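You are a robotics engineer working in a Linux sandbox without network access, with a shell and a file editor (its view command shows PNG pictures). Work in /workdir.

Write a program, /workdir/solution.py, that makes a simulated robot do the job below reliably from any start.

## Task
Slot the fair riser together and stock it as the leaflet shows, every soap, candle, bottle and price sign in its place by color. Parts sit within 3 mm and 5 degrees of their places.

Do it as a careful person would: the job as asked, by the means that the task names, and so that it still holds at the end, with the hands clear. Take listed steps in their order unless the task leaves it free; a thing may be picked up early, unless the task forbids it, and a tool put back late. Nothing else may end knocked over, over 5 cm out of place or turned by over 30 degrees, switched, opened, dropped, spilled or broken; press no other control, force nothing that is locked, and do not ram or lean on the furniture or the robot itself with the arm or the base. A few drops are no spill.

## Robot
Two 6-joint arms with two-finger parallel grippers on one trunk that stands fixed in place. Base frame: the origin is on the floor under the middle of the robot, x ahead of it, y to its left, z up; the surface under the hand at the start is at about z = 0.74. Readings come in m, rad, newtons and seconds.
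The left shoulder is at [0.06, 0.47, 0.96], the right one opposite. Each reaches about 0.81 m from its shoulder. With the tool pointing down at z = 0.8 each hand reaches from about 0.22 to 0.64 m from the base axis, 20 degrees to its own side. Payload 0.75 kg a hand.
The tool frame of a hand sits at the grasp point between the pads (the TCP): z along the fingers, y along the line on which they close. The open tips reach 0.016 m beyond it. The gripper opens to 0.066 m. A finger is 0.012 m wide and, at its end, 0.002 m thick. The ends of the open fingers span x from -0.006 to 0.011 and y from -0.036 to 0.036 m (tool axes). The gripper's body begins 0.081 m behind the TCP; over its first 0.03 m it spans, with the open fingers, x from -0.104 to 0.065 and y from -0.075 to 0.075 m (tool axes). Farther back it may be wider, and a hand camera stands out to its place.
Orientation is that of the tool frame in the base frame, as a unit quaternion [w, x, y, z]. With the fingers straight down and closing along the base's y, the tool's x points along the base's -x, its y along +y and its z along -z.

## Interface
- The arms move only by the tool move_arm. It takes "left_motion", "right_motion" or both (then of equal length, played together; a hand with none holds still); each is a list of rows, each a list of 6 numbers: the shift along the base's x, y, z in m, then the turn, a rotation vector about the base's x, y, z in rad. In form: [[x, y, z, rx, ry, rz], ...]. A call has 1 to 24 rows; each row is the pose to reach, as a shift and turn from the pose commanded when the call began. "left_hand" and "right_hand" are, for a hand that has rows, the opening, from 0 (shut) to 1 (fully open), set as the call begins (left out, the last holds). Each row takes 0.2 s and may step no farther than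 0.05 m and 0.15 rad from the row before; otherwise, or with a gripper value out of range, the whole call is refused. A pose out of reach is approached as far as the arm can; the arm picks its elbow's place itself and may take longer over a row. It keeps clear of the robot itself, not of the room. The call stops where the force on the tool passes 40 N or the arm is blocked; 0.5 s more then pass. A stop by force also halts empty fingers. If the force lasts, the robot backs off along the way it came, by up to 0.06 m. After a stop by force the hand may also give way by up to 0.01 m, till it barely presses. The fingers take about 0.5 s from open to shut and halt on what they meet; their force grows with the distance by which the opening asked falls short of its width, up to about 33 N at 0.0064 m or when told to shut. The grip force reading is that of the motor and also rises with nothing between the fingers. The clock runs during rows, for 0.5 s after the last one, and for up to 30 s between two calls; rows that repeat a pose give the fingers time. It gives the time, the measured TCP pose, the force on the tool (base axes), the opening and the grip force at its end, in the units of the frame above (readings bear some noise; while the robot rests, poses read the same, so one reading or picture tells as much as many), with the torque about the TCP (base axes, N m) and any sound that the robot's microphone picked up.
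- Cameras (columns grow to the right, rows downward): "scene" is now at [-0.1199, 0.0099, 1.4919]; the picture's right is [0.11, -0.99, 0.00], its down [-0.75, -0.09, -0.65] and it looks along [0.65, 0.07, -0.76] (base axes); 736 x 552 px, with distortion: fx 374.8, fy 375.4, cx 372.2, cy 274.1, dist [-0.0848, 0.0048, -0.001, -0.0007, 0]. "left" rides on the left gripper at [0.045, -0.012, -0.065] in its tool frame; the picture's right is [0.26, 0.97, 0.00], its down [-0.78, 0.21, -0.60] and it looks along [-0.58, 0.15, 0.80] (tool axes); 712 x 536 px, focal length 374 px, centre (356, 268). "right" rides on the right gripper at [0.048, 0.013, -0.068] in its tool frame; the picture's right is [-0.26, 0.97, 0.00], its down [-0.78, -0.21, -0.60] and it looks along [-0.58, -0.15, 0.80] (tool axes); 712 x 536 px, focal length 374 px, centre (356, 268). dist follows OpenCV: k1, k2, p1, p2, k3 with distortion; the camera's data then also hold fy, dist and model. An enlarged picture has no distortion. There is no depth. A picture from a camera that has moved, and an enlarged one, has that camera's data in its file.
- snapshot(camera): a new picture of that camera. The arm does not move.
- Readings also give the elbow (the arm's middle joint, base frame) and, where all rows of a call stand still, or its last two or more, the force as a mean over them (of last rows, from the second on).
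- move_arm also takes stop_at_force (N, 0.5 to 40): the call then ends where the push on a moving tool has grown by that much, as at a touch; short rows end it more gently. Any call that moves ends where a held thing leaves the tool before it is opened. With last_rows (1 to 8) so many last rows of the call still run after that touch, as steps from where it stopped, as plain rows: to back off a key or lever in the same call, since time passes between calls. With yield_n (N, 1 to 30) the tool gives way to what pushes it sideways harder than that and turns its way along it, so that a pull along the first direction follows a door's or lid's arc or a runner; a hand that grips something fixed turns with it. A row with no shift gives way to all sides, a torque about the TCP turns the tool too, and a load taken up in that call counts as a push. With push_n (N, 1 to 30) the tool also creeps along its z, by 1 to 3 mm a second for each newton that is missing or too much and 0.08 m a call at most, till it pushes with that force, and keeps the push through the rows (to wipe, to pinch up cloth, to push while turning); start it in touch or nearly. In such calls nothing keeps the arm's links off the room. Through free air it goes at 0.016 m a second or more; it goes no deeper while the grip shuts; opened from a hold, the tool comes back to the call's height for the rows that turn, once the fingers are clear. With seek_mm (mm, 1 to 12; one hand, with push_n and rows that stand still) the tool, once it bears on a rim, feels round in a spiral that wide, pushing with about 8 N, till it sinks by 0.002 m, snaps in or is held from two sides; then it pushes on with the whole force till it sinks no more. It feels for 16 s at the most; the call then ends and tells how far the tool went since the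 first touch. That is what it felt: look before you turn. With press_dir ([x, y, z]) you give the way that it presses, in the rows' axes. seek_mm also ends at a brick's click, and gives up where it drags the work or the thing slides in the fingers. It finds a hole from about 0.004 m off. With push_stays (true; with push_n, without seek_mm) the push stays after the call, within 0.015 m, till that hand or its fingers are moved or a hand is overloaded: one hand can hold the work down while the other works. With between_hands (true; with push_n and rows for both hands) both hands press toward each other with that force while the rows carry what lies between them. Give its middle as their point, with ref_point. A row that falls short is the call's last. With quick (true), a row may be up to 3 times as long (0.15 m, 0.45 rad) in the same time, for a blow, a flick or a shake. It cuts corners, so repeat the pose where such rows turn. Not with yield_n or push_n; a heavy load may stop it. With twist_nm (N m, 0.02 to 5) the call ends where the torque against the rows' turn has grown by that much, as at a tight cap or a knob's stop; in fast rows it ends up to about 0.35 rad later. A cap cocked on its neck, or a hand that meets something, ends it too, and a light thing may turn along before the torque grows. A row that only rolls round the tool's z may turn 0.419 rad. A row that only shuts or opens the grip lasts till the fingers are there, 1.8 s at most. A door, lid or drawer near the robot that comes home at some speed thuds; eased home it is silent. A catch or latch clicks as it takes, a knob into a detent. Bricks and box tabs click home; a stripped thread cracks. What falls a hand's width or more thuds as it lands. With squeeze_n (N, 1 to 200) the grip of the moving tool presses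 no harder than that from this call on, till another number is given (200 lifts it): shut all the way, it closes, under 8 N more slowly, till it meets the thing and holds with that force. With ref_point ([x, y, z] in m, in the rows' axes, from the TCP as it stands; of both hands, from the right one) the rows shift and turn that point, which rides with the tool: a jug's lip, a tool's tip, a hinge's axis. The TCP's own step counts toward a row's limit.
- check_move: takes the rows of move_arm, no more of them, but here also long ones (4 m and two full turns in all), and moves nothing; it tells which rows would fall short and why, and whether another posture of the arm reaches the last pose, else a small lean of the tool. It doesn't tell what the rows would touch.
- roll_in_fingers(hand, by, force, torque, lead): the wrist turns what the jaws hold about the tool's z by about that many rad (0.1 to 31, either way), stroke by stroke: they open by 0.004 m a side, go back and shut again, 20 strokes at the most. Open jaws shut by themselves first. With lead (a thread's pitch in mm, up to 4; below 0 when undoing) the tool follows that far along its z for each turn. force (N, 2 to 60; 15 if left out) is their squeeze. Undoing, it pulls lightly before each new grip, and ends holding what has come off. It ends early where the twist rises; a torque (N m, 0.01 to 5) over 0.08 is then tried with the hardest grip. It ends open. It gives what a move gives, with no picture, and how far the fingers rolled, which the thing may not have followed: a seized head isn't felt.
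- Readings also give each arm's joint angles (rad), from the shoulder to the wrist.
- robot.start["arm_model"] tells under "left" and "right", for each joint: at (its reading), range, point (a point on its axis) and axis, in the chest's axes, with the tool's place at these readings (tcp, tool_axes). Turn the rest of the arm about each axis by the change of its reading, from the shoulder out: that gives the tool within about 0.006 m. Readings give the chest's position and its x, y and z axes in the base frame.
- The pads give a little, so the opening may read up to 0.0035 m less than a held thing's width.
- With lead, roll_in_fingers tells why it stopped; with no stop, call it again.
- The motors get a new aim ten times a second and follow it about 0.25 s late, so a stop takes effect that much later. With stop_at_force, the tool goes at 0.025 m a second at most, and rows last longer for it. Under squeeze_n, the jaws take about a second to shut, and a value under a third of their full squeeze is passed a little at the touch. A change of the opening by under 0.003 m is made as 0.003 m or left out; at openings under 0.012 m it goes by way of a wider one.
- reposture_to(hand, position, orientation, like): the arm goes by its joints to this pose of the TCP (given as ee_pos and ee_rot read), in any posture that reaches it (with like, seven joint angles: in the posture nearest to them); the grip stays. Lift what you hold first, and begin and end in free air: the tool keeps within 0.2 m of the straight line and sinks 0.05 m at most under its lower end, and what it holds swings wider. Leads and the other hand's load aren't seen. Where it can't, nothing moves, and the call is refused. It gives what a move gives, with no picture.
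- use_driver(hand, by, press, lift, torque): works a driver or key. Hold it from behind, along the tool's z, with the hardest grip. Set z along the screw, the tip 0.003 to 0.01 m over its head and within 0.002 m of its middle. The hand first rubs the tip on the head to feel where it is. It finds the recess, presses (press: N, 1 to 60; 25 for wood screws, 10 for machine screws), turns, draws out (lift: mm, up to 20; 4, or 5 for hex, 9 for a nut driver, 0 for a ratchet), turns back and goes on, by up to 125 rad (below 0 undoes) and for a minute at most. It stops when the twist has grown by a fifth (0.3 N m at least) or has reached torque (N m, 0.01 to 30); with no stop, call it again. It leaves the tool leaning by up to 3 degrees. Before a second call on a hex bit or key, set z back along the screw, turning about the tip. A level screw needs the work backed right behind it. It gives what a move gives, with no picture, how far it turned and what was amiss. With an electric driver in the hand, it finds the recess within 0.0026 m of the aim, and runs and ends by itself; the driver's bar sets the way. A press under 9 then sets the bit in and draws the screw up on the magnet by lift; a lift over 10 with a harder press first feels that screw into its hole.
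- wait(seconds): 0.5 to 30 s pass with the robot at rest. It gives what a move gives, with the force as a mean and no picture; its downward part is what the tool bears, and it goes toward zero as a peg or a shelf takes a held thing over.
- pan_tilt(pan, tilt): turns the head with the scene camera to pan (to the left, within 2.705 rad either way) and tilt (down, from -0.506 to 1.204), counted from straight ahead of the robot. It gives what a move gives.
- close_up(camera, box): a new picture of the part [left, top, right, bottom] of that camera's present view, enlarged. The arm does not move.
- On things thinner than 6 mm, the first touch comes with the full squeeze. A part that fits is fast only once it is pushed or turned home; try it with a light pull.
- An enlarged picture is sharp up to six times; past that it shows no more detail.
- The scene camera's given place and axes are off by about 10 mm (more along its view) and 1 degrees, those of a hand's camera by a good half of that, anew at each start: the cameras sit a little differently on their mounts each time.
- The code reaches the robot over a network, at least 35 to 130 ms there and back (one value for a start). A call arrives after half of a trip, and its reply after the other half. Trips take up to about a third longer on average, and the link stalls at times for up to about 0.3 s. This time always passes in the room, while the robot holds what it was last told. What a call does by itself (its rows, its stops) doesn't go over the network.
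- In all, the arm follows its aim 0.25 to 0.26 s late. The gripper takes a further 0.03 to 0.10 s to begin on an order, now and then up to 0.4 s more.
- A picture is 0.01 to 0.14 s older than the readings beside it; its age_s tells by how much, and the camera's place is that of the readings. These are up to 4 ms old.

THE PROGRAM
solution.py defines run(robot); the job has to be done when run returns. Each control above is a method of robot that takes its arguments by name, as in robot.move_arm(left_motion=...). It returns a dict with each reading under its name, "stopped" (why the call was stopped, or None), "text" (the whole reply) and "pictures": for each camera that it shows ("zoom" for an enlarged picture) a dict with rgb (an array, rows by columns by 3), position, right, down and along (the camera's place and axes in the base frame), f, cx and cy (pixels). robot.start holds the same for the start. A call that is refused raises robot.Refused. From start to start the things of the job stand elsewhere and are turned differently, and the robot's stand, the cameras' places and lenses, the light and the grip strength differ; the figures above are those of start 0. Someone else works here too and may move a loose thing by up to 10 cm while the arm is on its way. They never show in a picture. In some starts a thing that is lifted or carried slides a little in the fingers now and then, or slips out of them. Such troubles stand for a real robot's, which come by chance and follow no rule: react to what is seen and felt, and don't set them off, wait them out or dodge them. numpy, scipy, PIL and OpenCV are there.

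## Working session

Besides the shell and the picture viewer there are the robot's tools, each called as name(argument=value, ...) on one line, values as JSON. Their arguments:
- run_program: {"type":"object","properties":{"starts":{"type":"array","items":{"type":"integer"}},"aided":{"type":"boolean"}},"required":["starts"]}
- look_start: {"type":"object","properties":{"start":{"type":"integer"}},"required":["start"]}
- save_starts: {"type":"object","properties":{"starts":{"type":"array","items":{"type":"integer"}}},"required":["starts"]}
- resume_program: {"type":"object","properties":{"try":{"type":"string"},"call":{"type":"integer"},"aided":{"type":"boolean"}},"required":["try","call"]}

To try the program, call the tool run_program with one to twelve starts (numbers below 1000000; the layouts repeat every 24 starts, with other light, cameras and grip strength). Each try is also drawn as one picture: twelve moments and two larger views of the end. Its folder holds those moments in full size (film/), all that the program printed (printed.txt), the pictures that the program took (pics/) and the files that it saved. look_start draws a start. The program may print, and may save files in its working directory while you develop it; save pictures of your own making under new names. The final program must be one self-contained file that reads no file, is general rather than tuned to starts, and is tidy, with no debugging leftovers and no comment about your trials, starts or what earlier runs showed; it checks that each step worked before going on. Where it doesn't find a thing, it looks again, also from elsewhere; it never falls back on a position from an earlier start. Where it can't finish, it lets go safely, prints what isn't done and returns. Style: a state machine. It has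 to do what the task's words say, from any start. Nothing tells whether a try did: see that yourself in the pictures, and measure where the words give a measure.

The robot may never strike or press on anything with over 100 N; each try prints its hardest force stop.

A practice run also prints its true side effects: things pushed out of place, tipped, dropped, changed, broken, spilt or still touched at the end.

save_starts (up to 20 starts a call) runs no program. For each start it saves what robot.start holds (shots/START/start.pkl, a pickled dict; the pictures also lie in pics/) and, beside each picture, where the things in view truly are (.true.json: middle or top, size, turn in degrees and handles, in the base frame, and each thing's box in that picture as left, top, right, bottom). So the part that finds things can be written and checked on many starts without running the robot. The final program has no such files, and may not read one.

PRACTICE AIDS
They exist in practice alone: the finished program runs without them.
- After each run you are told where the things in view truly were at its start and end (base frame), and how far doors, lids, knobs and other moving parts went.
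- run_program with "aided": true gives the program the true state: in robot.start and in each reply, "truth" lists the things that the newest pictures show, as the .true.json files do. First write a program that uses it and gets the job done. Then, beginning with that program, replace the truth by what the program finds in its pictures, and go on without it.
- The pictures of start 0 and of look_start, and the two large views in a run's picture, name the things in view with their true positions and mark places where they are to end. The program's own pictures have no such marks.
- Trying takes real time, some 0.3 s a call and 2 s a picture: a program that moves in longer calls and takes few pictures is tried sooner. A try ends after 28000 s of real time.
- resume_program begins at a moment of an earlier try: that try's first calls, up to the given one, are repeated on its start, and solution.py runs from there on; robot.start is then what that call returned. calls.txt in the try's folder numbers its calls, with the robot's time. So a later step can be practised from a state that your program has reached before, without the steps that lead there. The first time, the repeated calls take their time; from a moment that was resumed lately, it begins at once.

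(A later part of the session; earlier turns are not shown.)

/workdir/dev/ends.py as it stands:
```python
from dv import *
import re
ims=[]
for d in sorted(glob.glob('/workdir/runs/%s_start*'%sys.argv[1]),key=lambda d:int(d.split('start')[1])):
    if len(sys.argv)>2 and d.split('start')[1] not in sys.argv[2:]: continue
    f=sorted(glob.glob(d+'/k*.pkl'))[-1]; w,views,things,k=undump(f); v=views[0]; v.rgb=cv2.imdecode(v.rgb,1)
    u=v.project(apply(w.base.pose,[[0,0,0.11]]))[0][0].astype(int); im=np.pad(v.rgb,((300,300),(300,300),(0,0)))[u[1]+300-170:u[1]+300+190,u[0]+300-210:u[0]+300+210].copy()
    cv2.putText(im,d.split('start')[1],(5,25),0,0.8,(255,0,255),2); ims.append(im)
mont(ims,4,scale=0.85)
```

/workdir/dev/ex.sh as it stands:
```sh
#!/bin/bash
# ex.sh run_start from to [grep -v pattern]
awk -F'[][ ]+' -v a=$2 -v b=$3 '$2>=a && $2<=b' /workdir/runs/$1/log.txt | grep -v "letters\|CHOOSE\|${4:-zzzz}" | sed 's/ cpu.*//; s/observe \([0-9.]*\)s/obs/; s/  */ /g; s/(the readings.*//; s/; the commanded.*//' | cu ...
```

run_program(starts=[103,118,97,100,102,96,104,105,106,108,112,114])

```text
start 103: the program ran to its end; ended at 1863 s after 1064 calls; force stops 0; side effects: none; picture: runs/038_start103/film.png
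truly, at the start (base frame, m): riser base middle [0.515, 0.184, 0.756], turned 90.0 degrees; stepped side middle [0.468, -0.064, 0.861], turned 0.0 degrees; stepped side middle [0.468, -0.101, 0.861], turned 0.0 degrees; front rail middle [0.465, 0.006, 0.762], turned 0.0 degrees; header sign middle [0.465, -0.028, 0.777], turned 0.0 degrees; soap shelf middle [0.465, 0.494, 0.755], turned 0.0 degrees; pink guest soap middle [0.325, 0.111, 0.77], turned -90.0 degrees; green guest soap middle [0.298, 0.272, 0.77], turned 121.0 degrees; purple guest soap middle [0.325, 0.196, 0.77], turned -90.0 degrees; pink price sign middle [0.349, -0.159, 0.771], turned -90.0 degrees; candle shelf middle [0.518, 0.667, 0.753], turned -44.0 degrees; yellow travel candle middle [0.571, -0.302, 0.757], turned 102.0 degrees; red travel candle middle [0.61, -0.23, 0.766], turned -177.0 degrees; teal travel candle middle [0.416, -0.3, 0.757], turned 128.0 degrees; yellow price sign middle [0.313, -0.159, 0.771], turned -90.0 degrees; bottle shelf middle [0.465, 0.406, 0.755], turned 0.0 degrees
truly, at the end (base frame, m): riser base middle [0.488, 0.19, 0.756], turned -92.0 degrees; stepped side middle [0.484, 0.053, 0.865], turned -2.0 degrees; stepped side middle [0.492, 0.325, 0.865], turned -2.0 degrees; front rail middle [0.377, 0.192, 0.776], turned 88.0 degrees; header sign middle [0.599, 0.186, 0.964], turned -92.0 degrees; soap shelf middle [0.425, 0.191, 0.801], turned -92.0 degrees; pink guest soap middle [0.428, 0.285, 0.823], turned 88.0 degrees; green guest soap middle [0.426, 0.222, 0.823], turned -92.0 degrees; purple guest soap middle [0.424, 0.159, 0.823], turned -92.0 degrees; pink price sign middle [0.422, 0.096, 0.819], turned -92.0 degrees; candle shelf middle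 [0.489, 0.189, 0.837], turned -92.0 degrees; yellow travel candle middle [0.493, 0.283, 0.855], turned 139.0 degrees; red travel candle middle [0.491, 0.22, 0.855], turned 13.0 degrees; teal travel candle middle [0.488, 0.157, 0.855], turned -147.0 degrees; yellow price sign middle [0.486, 0.094, 0.855], turned -92.0 degrees; bottle shelf middle [0.553, 0.187, 0.873], turned -92.0 degrees
114 approach: the base is not where it was
265 release: the left side has not stayed in its place
seated 20

start 118: the program ran to its end; ended at 294 s after 149 calls; force stops 0; side effects: none; picture: runs/038_start118/film.png
truly, at the start (base frame, m): riser base middle [0.582, 0.135, 0.756], turned -174.0 degrees; stepped side middle [0.418, -0.114, 0.861], turned 0.0 degrees; stepped side middle [0.418, -0.151, 0.861], turned 0.0 degrees; front rail middle [0.415, -0.044, 0.762], turned 0.0 degrees; header sign middle [0.415, -0.078, 0.777], turned 0.0 degrees; soap shelf middle [0.415, 0.444, 0.755], turned 0.0 degrees; pink guest soap middle [0.31, 0.075, 0.77], turned 108.0 degrees; green guest soap middle [0.271, 0.285, 0.77], turned -86.0 degrees; purple guest soap middle [0.28, 0.168, 0.77], turned 173.0 degrees; pink price sign middle [0.299, -0.209, 0.771], turned -90.0 degrees; candle shelf middle [0.383, 0.592, 0.754], turned -2.0 degrees; yellow travel candle middle [0.421, -0.312, 0.762], turned -174.0 degrees; red travel candle middle [0.558, -0.336, 0.757], turned -162.0 degrees; teal travel candle middle [0.335, -0.273, 0.766], turned 88.0 degrees; yellow price sign middle [0.263, -0.209, 0.771], turned -90.0 degrees; bottle shelf middle [0.415, 0.356, 0.755], turned 0.0 degrees
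truly, at the end (base frame, m): riser base middle [0.582, 0.135, 0.756], turned -174.0 degrees; stepped side middle [0.418, -0.114, 0.861], turned 0.0 degrees; stepped side middle [0.418, -0.151, 0.861], turned 0.0 degrees; front rail middle [0.415, -0.044, 0.762], turned 0.0 degrees; header sign middle [0.415, -0.078, 0.777], turned 0.0 degrees; soap shelf middle [0.415, 0.444, 0.755], turned 0.0 degrees; pink guest soap middle [0.484, -0.232, 0.77], turned 88.0 degrees; green guest soap middle [0.293, 0.518, 0.77], turned 0.0 degrees; purple guest soap middle [0.443, 0.511, 0.77], turned -180.0 degrees; pink price sign middle [0.299, -0.209, 0.771], turned -90.0 degrees; candle shelf middle [0.383, 0.592, 0.754], turned -2.0 degrees; yellow travel candle middle [0.421, -0.312, 0.762], turned -174.0 degrees; red travel candle middle [0.558, -0.336, 0.757], turned -162.0 degrees; teal travel candle middle [0.335, -0.273, 0.766], turned 88.0 degrees; yellow price sign middle [0.263, -0.209, 0.771], turned -90.0 degrees; bottle shelf middle [0.416, 0.444, 0.767], turned 0.0 degrees
112 approach: the orange bottle is not where it was
122 approach: the orange bottle is not where it was
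129 plan: no way to take the base
138 approach: the orange bottle is not where it was
145 plan: no way to take the base
149 Not done: base, left side, right side, soap shelf, candle shelf, bottle shelf, header, rail, blue bottle, white bottle, orange bottle, yellow candle, red candle, teal candle, pink soap, green soap, purple soap, blue sign, yellow sign, pink sign
seated 0

start 97: the program ran to its end; ended at 1555 s after 845 calls; force stops 0; side effects: none; picture: runs/038_start97/film.png
truly, at the start (base frame, m): riser base middle [0.55, 0.146, 0.756], turned -90.0 degrees; stepped side middle [0.518, -0.114, 0.861], turned 0.0 degrees; stepped side middle [0.518, -0.151, 0.861], turned 0.0 degrees; front rail middle [0.515, -0.044, 0.762], turned 0.0 degrees; header sign middle [0.515, -0.078, 0.777], turned 0.0 degrees; soap shelf middle [0.515, 0.444, 0.755], turned 0.0 degrees; pink guest soap middle [0.375, 0.061, 0.77], turned -90.0 degrees; green guest soap middle [0.375, 0.231, 0.77], turned -90.0 degrees; purple guest soap middle [0.351, 0.15, 0.77], turned -134.0 degrees; pink price sign middle [0.399, -0.209, 0.771], turned -90.0 degrees; candle shelf middle [0.548, 0.61, 0.753], turned -16.0 degrees; yellow travel candle middle [0.57, -0.33, 0.757], turned 0.0 degrees; red travel candle middle [0.651, -0.347, 0.757], turned 79.0 degrees; teal travel candle middle [0.451, -0.348, 0.757], turned 4.0 degrees; yellow price sign middle [0.363, -0.209, 0.771], turned -90.0 degrees; bottle shelf middle [0.515, 0.356, 0.755], turned 0.0 degrees
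truly, at the end (base frame, m): riser base middle [0.55, 0.146, 0.756], turned -90.0 degrees; stepped side middle [0.551, 0.282, 0.865], turned 0.0 degrees; stepped side middle [0.551, 0.01, 0.865], turned 0.0 degrees; front rail middle [0.44, 0.146, 0.776], turned 90.0 degrees; header sign middle [0.661, 0.146, 0.964], turned 90.0 degrees; soap shelf middle [0.488, 0.146, 0.801], turned -90.0 degrees; pink guest soap middle [0.489, 0.24, 0.823], turned -90.0 degrees; green guest soap middle [0.489, 0.177, 0.823], turned 90.0 degrees; purple guest soap middle [0.489, 0.114, 0.823], turned 90.0 degrees; pink price sign middle [0.488, 0.05, 0.819], turned -90.0 degrees; candle shelf middle [0.552, 0.146, 0.837], turned -90.0 degrees; yellow travel candle middle [0.553, 0.24, 0.855], turned 77.0 degrees; red travel candle middle [0.552, 0.177, 0.855], turned -139.0 degrees; teal travel candle middle [0.553, 0.114, 0.855], turned 89.0 degrees; yellow price sign middle [0.553, 0.05, 0.855], turned -90.0 degrees; bottle shelf middle [0.616, 0.146, 0.873], turned -90.0 degrees
seated 20

start 100: the program ran to its end; ended at 1342 s after 771 calls; force stops 0; side effects: none; picture: runs/038_start100/film.png
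truly, at the start (base frame, m): riser base middle [0.5, 0.096, 0.756], turned -90.0 degrees; stepped side middle [0.468, -0.164, 0.861], turned 0.0 degrees; stepped side middle [0.468, -0.201, 0.861], turned 0.0 degrees; front rail middle [0.465, -0.094, 0.762], turned 0.0 degrees; header sign middle [0.465, -0.128, 0.777], turned 0.0 degrees; soap shelf middle [0.465, 0.394, 0.755], turned 0.0 degrees; pink guest soap middle [0.325, 0.011, 0.77], turned -90.0 degrees; green guest soap middle [0.325, 0.181, 0.77], turned -90.0 degrees; purple guest soap middle [0.279, 0.106, 0.766], turned 3.0 degrees; pink price sign middle [0.349, -0.259, 0.771], turned -90.0 degrees; candle shelf middle [0.465, 0.482, 0.755], turned 0.0 degrees; yellow travel candle middle [0.462, -0.343, 0.766], turned -110.0 degrees; red travel candle middle [0.532, -0.393, 0.757], turned -12.0 degrees; teal travel candle middle [0.383, -0.358, 0.762], turned 175.0 degrees; yellow price sign middle [0.313, -0.259, 0.771], turned -90.0 degrees; bottle shelf middle [0.465, 0.306, 0.755], turned 0.0 degrees
truly, at the end (base frame, m): riser base middle [0.5, 0.096, 0.756], turned -90.0 degrees; stepped side middle [0.5, 0.231, 0.865], turned 0.0 degrees; stepped side middle [0.501, -0.041, 0.865], turned 0.0 degrees; front rail middle [0.389, 0.095, 0.776], turned 90.0 degrees; header sign middle [0.611, 0.095, 0.964], turned -90.0 degrees; soap shelf middle [0.437, 0.095, 0.801], turned -90.0 degrees; pink guest soap middle [0.438, 0.189, 0.823], turned -90.0 degrees; green guest soap middle [0.438, 0.126, 0.823], turned 91.0 degrees; purple guest soap middle [0.438, 0.063, 0.823], turned 90.0 degrees; pink price sign middle [0.437, 0.0, 0.819], turned 90.0 degrees; candle shelf middle [0.501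, 0.095, 0.837], turned -90.0 degrees; yellow travel candle middle [0.502, 0.189, 0.855], turned -49.0 degrees; red travel candle middle [0.501, 0.128, 0.855], turned 89.0 degrees; teal travel candle middle [0.502, 0.064, 0.855], turned -53.0 degrees; yellow price sign middle [0.501, -0.001, 0.855], turned 90.0 degrees; bottle shelf middle [0.566, 0.095, 0.873], turned -90.0 degrees
230 grasp: the right arm stopped: stopped in row 7 (right hand): the held thing left the tool; the commanded pose is now the measured one
435 grasp: the orange bottle has slipped: the fingers are 24 mm apart
seated 20

start 102: the program ran to its end; ended at 1172 s after 691 calls; force stops 0; side effects: none; picture: runs/038_start102/film.png
truly, at the start (base frame, m): riser base middle [0.444, 0.054, 0.756], turned -91.0 degrees; stepped side middle [0.408, -0.205, 0.861], turned -1.0 degrees; stepped side middle [0.407, -0.242, 0.861], turned -1.0 degrees; front rail middle [0.406, -0.135, 0.762], turned -1.0 degrees; header sign middle [0.405, -0.169, 0.777], turned -1.0 degrees; soap shelf middle [0.415, 0.352, 0.755], turned -1.0 degrees; pink guest soap middle [0.261, -0.002, 0.77], turned -128.0 degrees; green guest soap middle [0.228, 0.129, 0.761], turned 83.0 degrees; purple guest soap middle [0.244, 0.061, 0.77], turned -50.0 degrees; pink price sign middle [0.287, -0.298, 0.771], turned -91.0 degrees; candle shelf middle [0.409, 0.52, 0.753], turned -161.0 degrees; yellow travel candle middle [0.486, -0.375, 0.766], turned -135.0 degrees; red travel candle middle [0.581, -0.434, 0.757], turned 44.0 degrees; teal travel candle middle [0.343, -0.448, 0.757], turned 70.0 degrees; yellow price sign middle [0.251, -0.298, 0.771], turned -91.0 degrees; bottle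 shelf middle [0.413, 0.265, 0.755], turned -1.0 degrees
truly, at the end (base frame, m): riser base middle [0.444, 0.054, 0.756], turned -91.0 degrees; stepped side middle [0.447, 0.19, 0.865], turned -1.0 degrees; stepped side middle [0.442, -0.082, 0.865], turned -1.0 degrees; front rail middle [0.334, 0.055, 0.776], turned 89.0 degrees; header sign middle [0.556, 0.052, 0.964], turned 89.0 degrees; soap shelf middle [0.382, 0.055, 0.801], turned -91.0 degrees; pink guest soap middle [0.385, 0.149, 0.823], turned -91.0 degrees; green guest soap middle [0.383, 0.087, 0.823], turned -91.0 degrees; purple guest soap middle [0.382, 0.025, 0.823], turned -91.0 degrees; pink price sign middle [0.38, -0.04, 0.819], turned -91.0 degrees; candle shelf middle [0.446, 0.054, 0.837], turned -91.0 degrees; yellow travel candle middle [0.448, 0.149, 0.855], turned -49.0 degrees; red travel candle middle [0.447, 0.086, 0.855], turned 127.0 degrees; teal travel candle middle [0.446, 0.023, 0.855], turned -146.0 degrees; yellow price sign middle [0.444, -0.041, 0.855], turned 89.0 degrees; bottle shelf middle [0.51, 0.053, 0.873], turned -91.0 degrees
680 release: the pink sign has not stayed in its place
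seated 20

start 96: the program ran to its end; ended at 1312 s after 742 calls; force stops 0; side effects: none; picture: runs/038_start96/film.png
truly, at the start (base frame, m): riser base middle [0.5, 0.096, 0.756], turned -90.0 degrees; stepped side middle [0.468, -0.164, 0.861], turned 0.0 degrees; stepped side middle [0.468, -0.201, 0.861], turned 0.0 degrees; front rail middle [0.465, -0.094, 0.762], turned 0.0 degrees; header sign middle [0.465, -0.128, 0.777], turned 0.0 degrees; soap shelf middle [0.465, 0.394, 0.755], turned 0.0 degrees; pink guest soap middle [0.296, 0.039, 0.77], turned 25.0 degrees; green guest soap middle [0.325, 0.181, 0.77], turned -90.0 degrees; purple guest soap middle [0.311, 0.114, 0.77], turned 144.0 degrees; pink price sign middle [0.349, -0.259, 0.771], turned -90.0 degrees; candle shelf middle [0.431, 0.501, 0.755], turned -9.0 degrees; yellow travel candle middle [0.487, -0.317, 0.766], turned -90.0 degrees; red travel candle middle [0.534, -0.403, 0.757], turned 14.0 degrees; teal travel candle middle [0.402, -0.386, 0.757], turned 162.0 degrees; yellow price sign middle [0.313, -0.259, 0.771], turned -90.0 degrees; bottle shelf middle [0.465, 0.306, 0.755], turned 0.0 degrees
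truly, at the end (base frame, m): riser base middle [0.5, 0.096, 0.756], turned -90.0 degrees; stepped side middle [0.5, 0.232, 0.865], turned 0.0 degrees; stepped side middle [0.501, -0.04, 0.865], turned 0.0 degrees; front rail middle [0.389, 0.096, 0.776], turned 90.0 degrees; header sign middle [0.611, 0.096, 0.964], turned -90.0 degrees; soap shelf middle [0.438, 0.095, 0.801], turned -90.0 degrees; pink guest soap middle [0.438, 0.189, 0.823], turned 90.0 degrees; green guest soap middle [0.438, 0.127, 0.823], turned -90.0 degrees; purple guest soap middle [0.438, 0.064, 0.823], turned -90.0 degrees; pink price sign middle [0.438, 0.0, 0.819], turned 90.0 degrees; candle shelf middle [0.502, 0.096, 0.837], turned -90.0 degrees; yellow travel candle middle [0.501, 0.19, 0.855], turned 96.0 degrees; red travel candle middle [0.502, 0.128, 0.855], turned 95.0 degrees; teal travel candle middle [0.502, 0.065, 0.855], turned -73.0 degrees; yellow price sign middle [0.502, 0.0, 0.855], turned 90.0 degrees; bottle shelf middle [0.566, 0.096, 0.873], turned -90.0 degrees
seated 20

start 104: the program ran to its end; ended at 1298 s after 751 calls; force stops 0; side effects: none; picture: runs/038_start104/film.png
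truly, at the start (base frame, m): riser base middle [0.45, 0.096, 0.756], turned -90.0 degrees; stepped side middle [0.418, -0.164, 0.861], turned 0.0 degrees; stepped side middle [0.418, -0.201, 0.861], turned 0.0 degrees; front rail middle [0.415, -0.094, 0.762], turned 0.0 degrees; header sign middle [0.415, -0.128, 0.777], turned 0.0 degrees; soap shelf middle [0.415, 0.394, 0.755], turned 0.0 degrees; pink guest soap middle [0.265, 0.022, 0.77], turned 38.0 degrees; green guest soap middle [0.272, 0.205, 0.77], turned -28.0 degrees; purple guest soap middle [0.234, 0.106, 0.767], turned 171.0 degrees; pink price sign middle [0.299, -0.259, 0.771], turned -90.0 degrees; candle shelf middle [0.405, 0.474, 0.755], turned 2.0 degrees; yellow travel candle middle [0.456, -0.367, 0.761], turned 77.0 degrees; red travel candle middle [0.558, -0.324, 0.766], turned -124.0 degrees; teal travel candle middle [0.361, -0.355, 0.763], turned -92.0 degrees; yellow price sign middle [0.263, -0.259, 0.771], turned -90.0 degrees; bottle shelf middle [0.415, 0.306, 0.755], turned 0.0 degrees
truly, at the end (base frame, m): riser base middle [0.45, 0.096, 0.756], turned -90.0 degrees; stepped side middle [0.451, 0.232, 0.865], turned 0.0 degrees; stepped side middle [0.451, -0.04, 0.865], turned 0.0 degrees; front rail middle [0.34, 0.096, 0.776], turned 90.0 degrees; header sign middle [0.561, 0.096, 0.964], turned 90.0 degrees; soap shelf middle [0.388, 0.095, 0.801], turned -90.0 degrees; pink guest soap middle [0.387, 0.19, 0.823], turned -89.0 degrees; green guest soap middle [0.388, 0.127, 0.823], turned -90.0 degrees; purple guest soap middle [0.388, 0.064, 0.823], turned 90.0 degrees; pink price sign middle [0.388, 0.0, 0.819], turned 90.0 degrees; candle shelf middle [0.452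, 0.096, 0.837], turned -90.0 degrees; yellow travel candle middle [0.452, 0.191, 0.855], turned 91.0 degrees; red travel candle middle [0.451, 0.128, 0.855], turned -46.0 degrees; teal travel candle middle [0.451, 0.065, 0.855], turned 38.0 degrees; yellow price sign middle [0.452, 0.001, 0.855], turned 90.0 degrees; bottle shelf middle [0.516, 0.096, 0.873], turned -90.0 degrees
547 insert: the pink soap is not seen in the hand
556 align: the pink soap is not seen in the hand
560 inspect: the pink soap is not seen in the hand
seated 20

start 105: the program ran to its end; ended at 1309 s after 752 calls; force stops 0; side effects: none; picture: runs/038_start105/film.png
truly, at the start (base frame, m): riser base middle [0.5, 0.246, 0.756], turned -90.0 degrees; stepped side middle [0.468, -0.014, 0.861], turned 0.0 degrees; stepped side middle [0.468, -0.051, 0.861], turned 0.0 degrees; front rail middle [0.465, 0.056, 0.762], turned 0.0 degrees; header sign middle [0.465, 0.022, 0.777], turned 0.0 degrees; soap shelf middle [0.465, 0.544, 0.755], turned 0.0 degrees; pink guest soap middle [0.304, 0.144, 0.77], turned 47.0 degrees; green guest soap middle [0.325, 0.331, 0.77], turned -90.0 degrees; purple guest soap middle [0.298, 0.246, 0.77], turned -88.0 degrees; pink price sign middle [0.349, -0.109, 0.771], turned -90.0 degrees; candle shelf middle [0.487, 0.641, 0.755], turned -177.0 degrees; yellow travel candle middle [0.478, -0.238, 0.757], turned 88.0 degrees; red travel candle middle [0.566, -0.225, 0.757], turned -138.0 degrees; teal travel candle middle [0.373, -0.192, 0.766], turned -30.0 degrees; yellow price sign middle [0.313, -0.109, 0.771], turned -90.0 degrees; bottle shelf middle [0.465, 0.456, 0.755], turned 0.0 degrees
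truly, at the end (base frame, m): riser base middle [0.5, 0.246, 0.756], turned -90.0 degrees; stepped side middle [0.501, 0.382, 0.865], turned 0.0 degrees; stepped side middle [0.501, 0.11, 0.865], turned 0.0 degrees; front rail middle [0.39, 0.245, 0.776], turned -90.0 degrees; header sign middle [0.611, 0.245, 0.964], turned -90.0 degrees; soap shelf middle [0.438, 0.245, 0.801], turned -90.0 degrees; pink guest soap middle [0.438, 0.339, 0.823], turned -89.0 degrees; green guest soap middle [0.439, 0.276, 0.823], turned -90.0 degrees; purple guest soap middle [0.439, 0.213, 0.823], turned -90.0 degrees; pink price sign middle [0.439, 0.148, 0.819], turned -90.0 degrees; candle shelf middle [0.502, 0.245, 0.837], turned -90.0 degrees; yellow travel candle middle [0.503, 0.339, 0.855], turned -56.0 degrees; red travel candle middle [0.503, 0.276, 0.855], turned 51.0 degrees; teal travel candle middle [0.503, 0.214, 0.855], turned 134.0 degrees; yellow price sign middle [0.502, 0.149, 0.855], turned -90.0 degrees; bottle shelf middle [0.566, 0.246, 0.873], turned -90.0 degrees
seated 20

start 106: the program ran to its end; ended at 1313 s after 744 calls; force stops 0; side effects: none; picture: runs/038_start106/film.png
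truly, at the start (base frame, m): riser base middle [0.45, 0.146, 0.756], turned -90.0 degrees; stepped side middle [0.418, -0.114, 0.861], turned 0.0 degrees; stepped side middle [0.418, -0.151, 0.861], turned 0.0 degrees; front rail middle [0.415, -0.044, 0.762], turned 0.0 degrees; header sign middle [0.415, -0.078, 0.777], turned 0.0 degrees; soap shelf middle [0.415, 0.444, 0.755], turned 0.0 degrees; pink guest soap middle [0.224, 0.083, 0.765], turned 144.0 degrees; green guest soap middle [0.248, 0.222, 0.77], turned 122.0 degrees; purple guest soap middle [0.235, 0.149, 0.768], turned 155.0 degrees; pink price sign middle [0.299, -0.209, 0.771], turned -90.0 degrees; candle shelf middle [0.44, 0.55, 0.755], turned 172.0 degrees; yellow travel candle middle [0.409, -0.352, 0.757], turned 0.0 degrees; red travel candle middle [0.511, -0.323, 0.757], turned -87.0 degrees; teal travel candle middle [0.359, -0.267, 0.766], turned -90.0 degrees; yellow price sign middle [0.263, -0.209, 0.771], turned -90.0 degrees; bottle shelf middle [0.415, 0.356, 0.755], turned 0.0 degrees
truly, at the end (base frame, m): riser base middle [0.45, 0.146, 0.756], turned -90.0 degrees; stepped side middle [0.451, 0.282, 0.865], turned 0.0 degrees; stepped side middle [0.451, 0.01, 0.865], turned 0.0 degrees; front rail middle [0.339, 0.145, 0.776], turned -90.0 degrees; header sign middle [0.562, 0.146, 0.964], turned -90.0 degrees; soap shelf middle [0.388, 0.145, 0.801], turned -90.0 degrees; pink guest soap middle [0.387, 0.24, 0.823], turned -90.0 degrees; green guest soap middle [0.388, 0.177, 0.823], turned 90.0 degrees; purple guest soap middle [0.389, 0.114, 0.823], turned 90.0 degrees; pink price sign middle [0.388, 0.05, 0.819], turned 90.0 degrees; candle shelf middle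 [0.452, 0.145, 0.837], turned -90.0 degrees; yellow travel candle middle [0.453, 0.239, 0.855], turned 169.0 degrees; red travel candle middle [0.451, 0.179, 0.855], turned -1.0 degrees; teal travel candle middle [0.452, 0.114, 0.855], turned 142.0 degrees; yellow price sign middle [0.451, 0.05, 0.855], turned 90.0 degrees; bottle shelf middle [0.516, 0.146, 0.873], turned -90.0 degrees
seated 20

start 108: the program ran to its end; ended at 1501 s after 831 calls; force stops 0; side effects: none; picture: runs/038_start108/film.png
truly, at the start (base frame, m): riser base middle [0.511, 0.196, 0.756], turned -90.0 degrees; stepped side middle [0.477, -0.063, 0.861], turned 0.0 degrees; stepped side middle [0.477, -0.1, 0.861], turned 0.0 degrees; front rail middle [0.475, 0.007, 0.762], turned 0.0 degrees; header sign middle [0.475, -0.027, 0.777], turned 0.0 degrees; soap shelf middle [0.478, 0.495, 0.755], turned 0.0 degrees; pink guest soap middle [0.319, 0.134, 0.77], turned 177.0 degrees; green guest soap middle [0.308, 0.291, 0.77], turned 141.0 degrees; purple guest soap middle [0.336, 0.197, 0.77], turned -90.0 degrees; pink price sign middle [0.358, -0.158, 0.771], turned -90.0 degrees; candle shelf middle [0.496, 0.653, 0.754], turned -29.0 degrees; yellow travel candle middle [0.482, -0.229, 0.766], turned 178.0 degrees; red travel candle middle [0.546, -0.303, 0.757], turned 157.0 degrees; teal travel candle middle [0.386, -0.234, 0.766], turned 139.0 degrees; yellow price sign middle [0.322, -0.158, 0.771], turned -90.0 degrees; bottle shelf middle [0.477, 0.407, 0.755], turned 0.0 degrees
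truly, at the end (base frame, m): riser base middle [0.511, 0.196, 0.756], turned -90.0 degrees; stepped side middle [0.511, 0.06, 0.865], turned 0.0 degrees; stepped side middle [0.513, 0.332, 0.865], turned 0.0 degrees; front rail middle [0.401, 0.197, 0.776], turned -90.0 degrees; header sign middle [0.623, 0.195, 0.964], turned -90.0 degrees; soap shelf middle [0.449, 0.196, 0.801], turned -91.0 degrees; pink guest soap middle [0.451, 0.29, 0.823], turned -90.0 degrees; green guest soap middle [0.45, 0.227, 0.823], turned -90.0 degrees; purple guest soap middle [0.45, 0.164, 0.823], turned 90.0 degrees; pink price sign middle [0.449, 0.101, 0.819], turned -90.0 degrees; candle shelf middle [0.513, 0.195, 0.837], turned -90.0 degrees; yellow travel candle middle [0.515, 0.289, 0.855], turned -113.0 degrees; red travel candle middle [0.515, 0.227, 0.855], turned -70.0 degrees; teal travel candle middle [0.514, 0.163, 0.855], turned -70.0 degrees; yellow price sign middle [0.513, 0.098, 0.855], turned -91.0 degrees; bottle shelf middle [0.577, 0.195, 0.873], turned -90.0 degrees
581 grasp: the left arm stopped: stopped in row 6 (left hand): the held thing left the tool; the commanded pose is now the measured one
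seated 20

start 112: the program ran to its end; ended at 1455 s after 836 calls; force stops 0; side effects: none; picture: runs/038_start112/film.png
truly, at the start (base frame, m): riser base middle [0.451, 0.157, 0.756], turned -90.0 degrees; stepped side middle [0.419, -0.103, 0.861], turned 0.0 degrees; stepped side middle [0.419, -0.14, 0.861], turned 0.0 degrees; front rail middle [0.416, -0.033, 0.762], turned 0.0 degrees; header sign middle [0.416, -0.067, 0.777], turned 0.0 degrees; soap shelf middle [0.417, 0.455, 0.755], turned 0.0 degrees; pink guest soap middle [0.277, 0.121, 0.77], turned 24.0 degrees; green guest soap middle [0.253, 0.29, 0.77], turned -131.0 degrees; purple guest soap middle [0.289, 0.175, 0.77], turned 89.0 degrees; pink price sign middle [0.3, -0.198, 0.771], turned -90.0 degrees; candle shelf middle [0.417, 0.543, 0.755], turned 0.0 degrees; yellow travel candle middle [0.434, -0.281, 0.766], turned -23.0 degrees; red travel candle middle [0.51, -0.28, 0.766], turned 15.0 degrees; teal travel candle middle [0.33, -0.269, 0.766], turned -37.0 degrees; yellow price sign middle [0.264, -0.198, 0.771], turned -90.0 degrees; bottle shelf middle [0.447, 0.366, 0.755], turned 1.0 degrees
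truly, at the end (base frame, m): riser base middle [0.451, 0.157, 0.756], turned -90.0 degrees; stepped side middle [0.453, 0.293, 0.865], turned 0.0 degrees; stepped side middle [0.452, 0.021, 0.865], turned 0.0 degrees; front rail middle [0.341, 0.157, 0.776], turned -90.0 degrees; header sign middle [0.563, 0.157, 0.964], turned -90.0 degrees; soap shelf middle [0.39, 0.156, 0.801], turned -90.0 degrees; pink guest soap middle [0.391, 0.25, 0.823], turned -90.0 degrees; green guest soap middle [0.391, 0.188, 0.823], turned -90.0 degrees; purple guest soap middle [0.39, 0.125, 0.823], turned 90.0 degrees; pink price sign middle [0.39, 0.061, 0.819], turned 90.0 degrees; candle shelf middle [0.453, 0.157, 0.837], turned -90.0 degrees; yellow travel candle middle [0.455, 0.251, 0.855], turned 84.0 degrees; red travel candle middle [0.454, 0.188, 0.855], turned -69.0 degrees; teal travel candle middle [0.453, 0.126, 0.855], turned -127.0 degrees; yellow price sign middle [0.453, 0.062, 0.855], turned 90.0 degrees; bottle shelf middle [0.517, 0.156, 0.873], turned -90.0 degrees
505 grasp: the right arm stopped: stopped in row 6 (right hand): the held thing left the tool; the commanded pose is now the measured one
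715 bring: the left arm stopped: stopped in row 19 (left hand): the held thing left the tool; the commanded pose is now the measured one
seated 20

start 114: the program ran to its end; ended at 1804 s after 917 calls; force stops 0; side effects: none; picture: runs/038_start114/film.png
truly, at the start (base frame, m): riser base middle [0.449, 0.146, 0.756], turned -90.0 degrees; stepped side middle [0.418, -0.114, 0.861], turned 0.0 degrees; stepped side middle [0.418, -0.151, 0.861], turned 0.0 degrees; front rail middle [0.415, -0.044, 0.762], turned 0.0 degrees; header sign middle [0.415, -0.078, 0.777], turned 0.0 degrees; soap shelf middle [0.415, 0.444, 0.755], turned 0.0 degrees; pink guest soap middle [0.228, 0.078, 0.761], turned 97.0 degrees; green guest soap middle [0.284, 0.241, 0.77], turned 83.0 degrees; purple guest soap middle [0.251, 0.149, 0.77], turned 44.0 degrees; pink price sign middle [0.299, -0.209, 0.771], turned -90.0 degrees; candle shelf middle [0.415, 0.532, 0.755], turned 0.0 degrees; yellow travel candle middle [0.346, -0.344, 0.757], turned 21.0 degrees; red travel candle middle [0.541, -0.312, 0.762], turned 147.0 degrees; teal travel candle middle [0.359, -0.267, 0.766], turned -90.0 degrees; yellow price sign middle [0.263, -0.209, 0.771], turned -90.0 degrees; bottle shelf middle [0.415, 0.356, 0.755], turned 0.0 degrees
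truly, at the end (base frame, m): riser base middle [0.451, 0.145, 0.756], turned -90.0 degrees; stepped side middle [0.452, 0.281, 0.865], turned 0.0 degrees; stepped side middle [0.451, 0.009, 0.865], turned 0.0 degrees; front rail middle [0.34, 0.145, 0.776], turned -90.0 degrees; header sign middle [0.562, 0.145, 0.964], turned -90.0 degrees; soap shelf middle [0.389, 0.145, 0.801], turned -90.0 degrees; pink guest soap middle [0.39, 0.239, 0.823], turned -90.0 degrees; green guest soap middle [0.39, 0.176, 0.823], turned -90.0 degrees; purple guest soap middle [0.39, 0.113, 0.823], turned 90.0 degrees; pink price sign middle [0.389, 0.049, 0.819], turned 90.0 degrees; candle shelf middle [0.452, 0.145, 0.837], turned -90.0 degrees; yellow travel candle middle [0.453, 0.239, 0.855], turned -67.0 degrees; red travel candle middle [0.452, 0.177, 0.855], turned -125.0 degrees; teal travel candle middle [0.452, 0.113, 0.855], turned 138.0 degrees; yellow price sign middle [0.453, 0.05, 0.855], turned 90.0 degrees; bottle shelf middle [0.516, 0.145, 0.873], turned -90.0 degrees
652 align: the pink soap is not seen in the hand
677 insert: the pink soap is not seen in the hand
681 inspect: the pink soap is not seen in the hand
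684 inspect: the pink soap is not seen in the hand
seated 20
```

```bash
cd /workdir/dev; W=160 bash ex.sh 038_start118 0 150 "move\|settle\|nudge\|obs q" | head -100
```

```text
[ 0 0] SURVEY 
[ 7 4] seek ba 0.64 lesi 0.63 risi 0.58 sosh 0.84 cash 0.63 bosh 0.84 he 0.44 ra 0.54 blbo 0.11 LY whbo 0.56 orbo 0.19 LY yeca 0.31 reca 0.32 teca 0.71 piso 0.5
[ 7 4] CALIBRATE 
[ 8 4] obs q0.75 n1 l:0.81/261 left(-3.0 1.8 1.2 |-1.5 -1.0 2.6) base(0.8 -0.3 -0.1 |0.1 0.0 0.2)
[ 8 4] seek orbo 0.27 LY MOVED 162
[ 10 32] obs q0.75 n1 l:0.86/329 left(-2.6 1.9 -1.0 |0.5 0.4 0.1) base(-0.7 -0.0 -0.1 |0.1 0.0 -0.1)
[ 10 32] seek orbo 0.30 LY MOVED 167
[ 12 36] obs q0.75 n1 l:0.82/558 left(-0.1 0.7 0.5 |0.1 0.3 -0.2) base(-0.1 0.1 -0.2 |-0.0 0.1 0.0)
[ 12 36] seek orbo 0.30 LY MOVED 172
[ 13 36] obs q0.75 n1 r:0.85/238 right(-0.4 6.2 -2.5 |2.8 3.5 0.2) base(-0.0 0.2 0.3 |-0.1 -0.0 -0.0)
[ 13 36] seek blbo 0.37 MOVED 18 orbo 0.35 LY MOVED 234
[ 16 44] obs q0.75 n1 r:0.80/418 right(4.1 -0.6 2.0 |0.3 0.0 -0.3)
[ 18 47] obs q0.75 n1 r:0.80/225 
[ 18 47] REVIEW 
[ 22 49] obs q0.75 n1 S:0.82/1131 
[ 22 49] seek orbo 0.28 LY MOVED 94
[ 22 49] PLAN base 
[ 22 49] APPROACH bottle shelf left at [ 0. 0. 15.] z [ 0. 0. -1.] y [1. 0. 0.]
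[ 25 59] observe FAILED [0.13 0.14 0.14 0.1 0.1 0.1 0.14 0.13 0.13 0.13 0.14 0.26]
[ 25 59] seek bosh 0.71 MOVED 31
[ 25 59] obs q0.80 n1 l:0.91/412 key 0.92/357 bottle shelf(1.0 0.4 0.1 |0.0 -0.3 0.0) left(0.5 0.4 0.2 |0.0 -0.3 0.0) base(-0.1 -0.1 0.2 |0.1 0.0 0.0)
[ 25 59] PLAN bottle shelf left 
[ 25 59] APPROACH bottle shelf left at [ 0. 0. 15.] z [ 0. 0. -1.] y [1. 0. 0.]
[ 28 65] obs q0.84 n1 l:0.91/504 key 0.91/438 bottle shelf(0.1 0.1 -0.2 |-0.0 -0.0 -0.0)
[ 31 68] obs q0.87 n1 l:0.88/374 key 0.88/332 bottle shelf(0.1 -0.3 0.0 |-0.1 -0.0 -0.0)
[ 31 68] GRASP bottle shelf left 
[ 34 74] PUT_AWAY bottle shelf left 
[ 34 74] SET_DOWN bottle shelf left 
[ 39 84] REVIEW bottle shelf left 
[ 43 88] obs q0.75 n1 S:0.80/1008 
[ 43 88] seek orbo 0.29 LY MOVED 127
[ 43 88] LOCATE base left 
[ 46 94] obs q0.75 n1 l:0.75/46 
[ 46 94] seek ba 0.34
[ 46 94] obs q0.76 n1 l:0.80/116 key 0.82/70 base(0.2 0.1 -0.0 |-0.0 0.0 -0.0)
[ 46 94] PLAN base left 
[ 46 94] APPROACH green soap left at [ 0. -0. 21.] z [ 0.5 -0. -0.87] y [ 0. -1. 0.]
[ 49 102] obs q0.75 n1 l:0.76/107 key 0.75/97 green soap(-0.3 -1.4 1.9 |1.1 -0.2 -0.3) left(-1.0 -0.5 -0.9 |-0.1 0.0 -0.1)
[ 52 105] obs q0.77 n11 l:0.79/105 key 0.77/92 green soap(0.4 0.0 -0.0 |-0.0 -0.1 -0.0) left(-0.0 -0.4 1.2 |0.1 -0.1 -0.0)
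[ 52 105] GRASP green soap left 
[ 55 112] PUT_AWAY green soap left 
[ 55 112] SET_DOWN green soap left 
[ 60 124] REVIEW green soap left 
[ 64 127] obs q0.75 n1 S:0.81/1002 base(-0.1 -0.0 -0.1 |-0.1 -0.2 -0.0)
[ 64 127] LOCATE base left 
[ 67 134] obs q0.75 n1 l:0.77/195 left(-0.1 1.6 0.5 |0.2 -0.2 0.1)
[ 67 134] seek ba 0.37
[ 67 134] obs q0.77 n1 l:0.78/294 key 0.82/99 base(-0.0 -0.0 0.0 |-0.0 0.0 0.0)
[ 67 134] PLAN base left 
[ 68 140] APPROACH pink soap right at [ 0. -0. 21.] z [ 0.5 -0. -0.87] y [ 0. 1. -0.]
[ 71 146] obs q0.66 n3 r:0.67/217 key 0.66/103 pink soap(1.5 1.9 -1.5 |-1.3 -0.6 1.7) right(1.0 0.9 -2.0 |0.1 -0.2 0.1) base(0.9 -0.8 -0.9 |-0.3 -0.1 -0.1)
[ 74 150] obs q0.58 n12 r:0.58/213 key 0.58/122 pink soap(-0.1 0.1 0.1 |0.1 0.0 0.2)
[ 74 150] GRASP pink soap right 
[ 77 157] PUT_AWAY pink soap right 
[ 77 157] SET_DOWN pink soap right 
[ 82 169] REVIEW pink soap right 
[ 86 174] obs q0.75 n1 S:0.81/1000 base(-0.3 -0.3 -0.3 |-0.0 0.1 0.0)
[ 86 174] seek orbo 0.31 LY
[ 86 174] LOCATE base right 
[ 88 178] obs q0.75 n1 l:0.79/35 left(-0.1 -0.6 0.5 |-0.1 -0.1 0.1)
[ 88 178] seek ba 0.49
[ 88 178] obs q0.79 n1 l:0.81/119 key 0.82/84 base(-0.0 -0.0 -0.0 |0.0 -0.0 0.0)
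[ 88 178] PLAN base right 
[ 88 178] APPROACH purple soap left at [ 0. -0. 21.] z [-0.26 0. 0.97] y [ 0. -1. 0.]
[ 91 183] obs q0.80 n1 l:0.82/216 key 0.83/129 purple soap(-0.5 0.2 1.4 |-0.2 0.0 -0.0) left(-0.7 1.6 -0.7 |0.1 0.2 -0.0)
[ 94 187] obs q0.83 n1 l:0.84/198 key 0.84/152 purple soap(0.1 -0.1 0.2 |0.1 0.4 0.4)
[ 94 187] GRASP purple soap left 
[ 97 192] PUT_AWAY purple soap left 
[ 97 192] SET_DOWN purple soap left 
[ 102 205] REVIEW purple soap left 
[ 106 208] obs q0.75 n1 S:0.81/1000 
[ 106 208] LOCATE base left 
[ 109 213] obs q0.75 n1 l:0.76/51 left(0.4 -0.2 1.0 |-0.0 -0.2 -0.1)
[ 109 213] seek ba 0.29
[ 109 213] obs q0.77 n1 l:0.80/121 key 0.82/70 base(0.1 0.0 0.0 |-0.0 -0.0 0.0)
[ 109 213] PLAN base left 
[ 109 213] APPROACH orange bottle left at [ 0. 0. 33.] z [ 0.97 0. -0.26] y [0. 1. 0.]
[ 112 220] observe FAILED [0.12 0.13 0.17 0.15 0.18 0.12 0.13 0.13 0.17 0.17 0.18 0.29]
[ 112 220] seek orbo 0.00 GONE
[ 112 220] PRINT approach: the orange bottle is not where it was
[ 112 220] RECOVER orange bottle left 
[ 112 220] REVIEW orange bottle left 
[ 116 228] obs q0.75 n1 S:0.81/891 
[ 116 228] seek ba 0.71 orbo 0.26 LY
[ 116 228] LOCATE base left 
[ 119 236] obs q0.75 n1 l:0.80/56 
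[ 119 236] seek ba 0.34
[ 119 236] obs q0.79 n1 l:0.82/135 key 0.83/79 base(-0.1 -0.0 0.0 |0.0 -0.0 -0.0)
[ 119 236] PLAN base left 
[ 119 236] APPROACH orange bottle left at [ 0. 0. 33.] z [ 0. 0.97 -0.26] y [ 1. -0. 0.]
[ 122 242] observe FAILED [0.07 0.08 0.21 0.15 0.2 0.18 0.07 0.09 0.09 0.09 0.09 0.05]
[ 122 242] seek orbo 0.00 GONE
[ 122 242] PRINT approach: the orange bottle is not where it was
[ 122 242] RECOVER orange bottle left 
[ 122 242] REVIEW orange bottle left 
[ 126 249] obs q0.75 n1 S:0.82/998 base(-0.5 -1.2 -0.5 |0.0 -0.1 -0.0)
[ 126 249] seek blbo 0.12 orbo 0.29 LY
[ 126 249] LOCATE base left 
[ 129 257] obs q0.75 n1 l:0.77/53 left(-0.1 -0.1 -0.3 |-0.0 0.1 0.1)
[ 129 257] seek ba 0.23
```

```bash
cd /workdir/dev; wc -l src/*.py; python ends.py 038
```

```text
   105 src/a_geometry.py
    79 src/b_kinematics.py
   278 src/c_shapes.py
   226 src/d_parts.py
   225 src/e_vision.py
   258 src/f_finder.py
   272 src/g_arm.py
   262 src/h_workplace.py
   417 src/i_planning.py
   458 src/j_job.py
  2580 total
```

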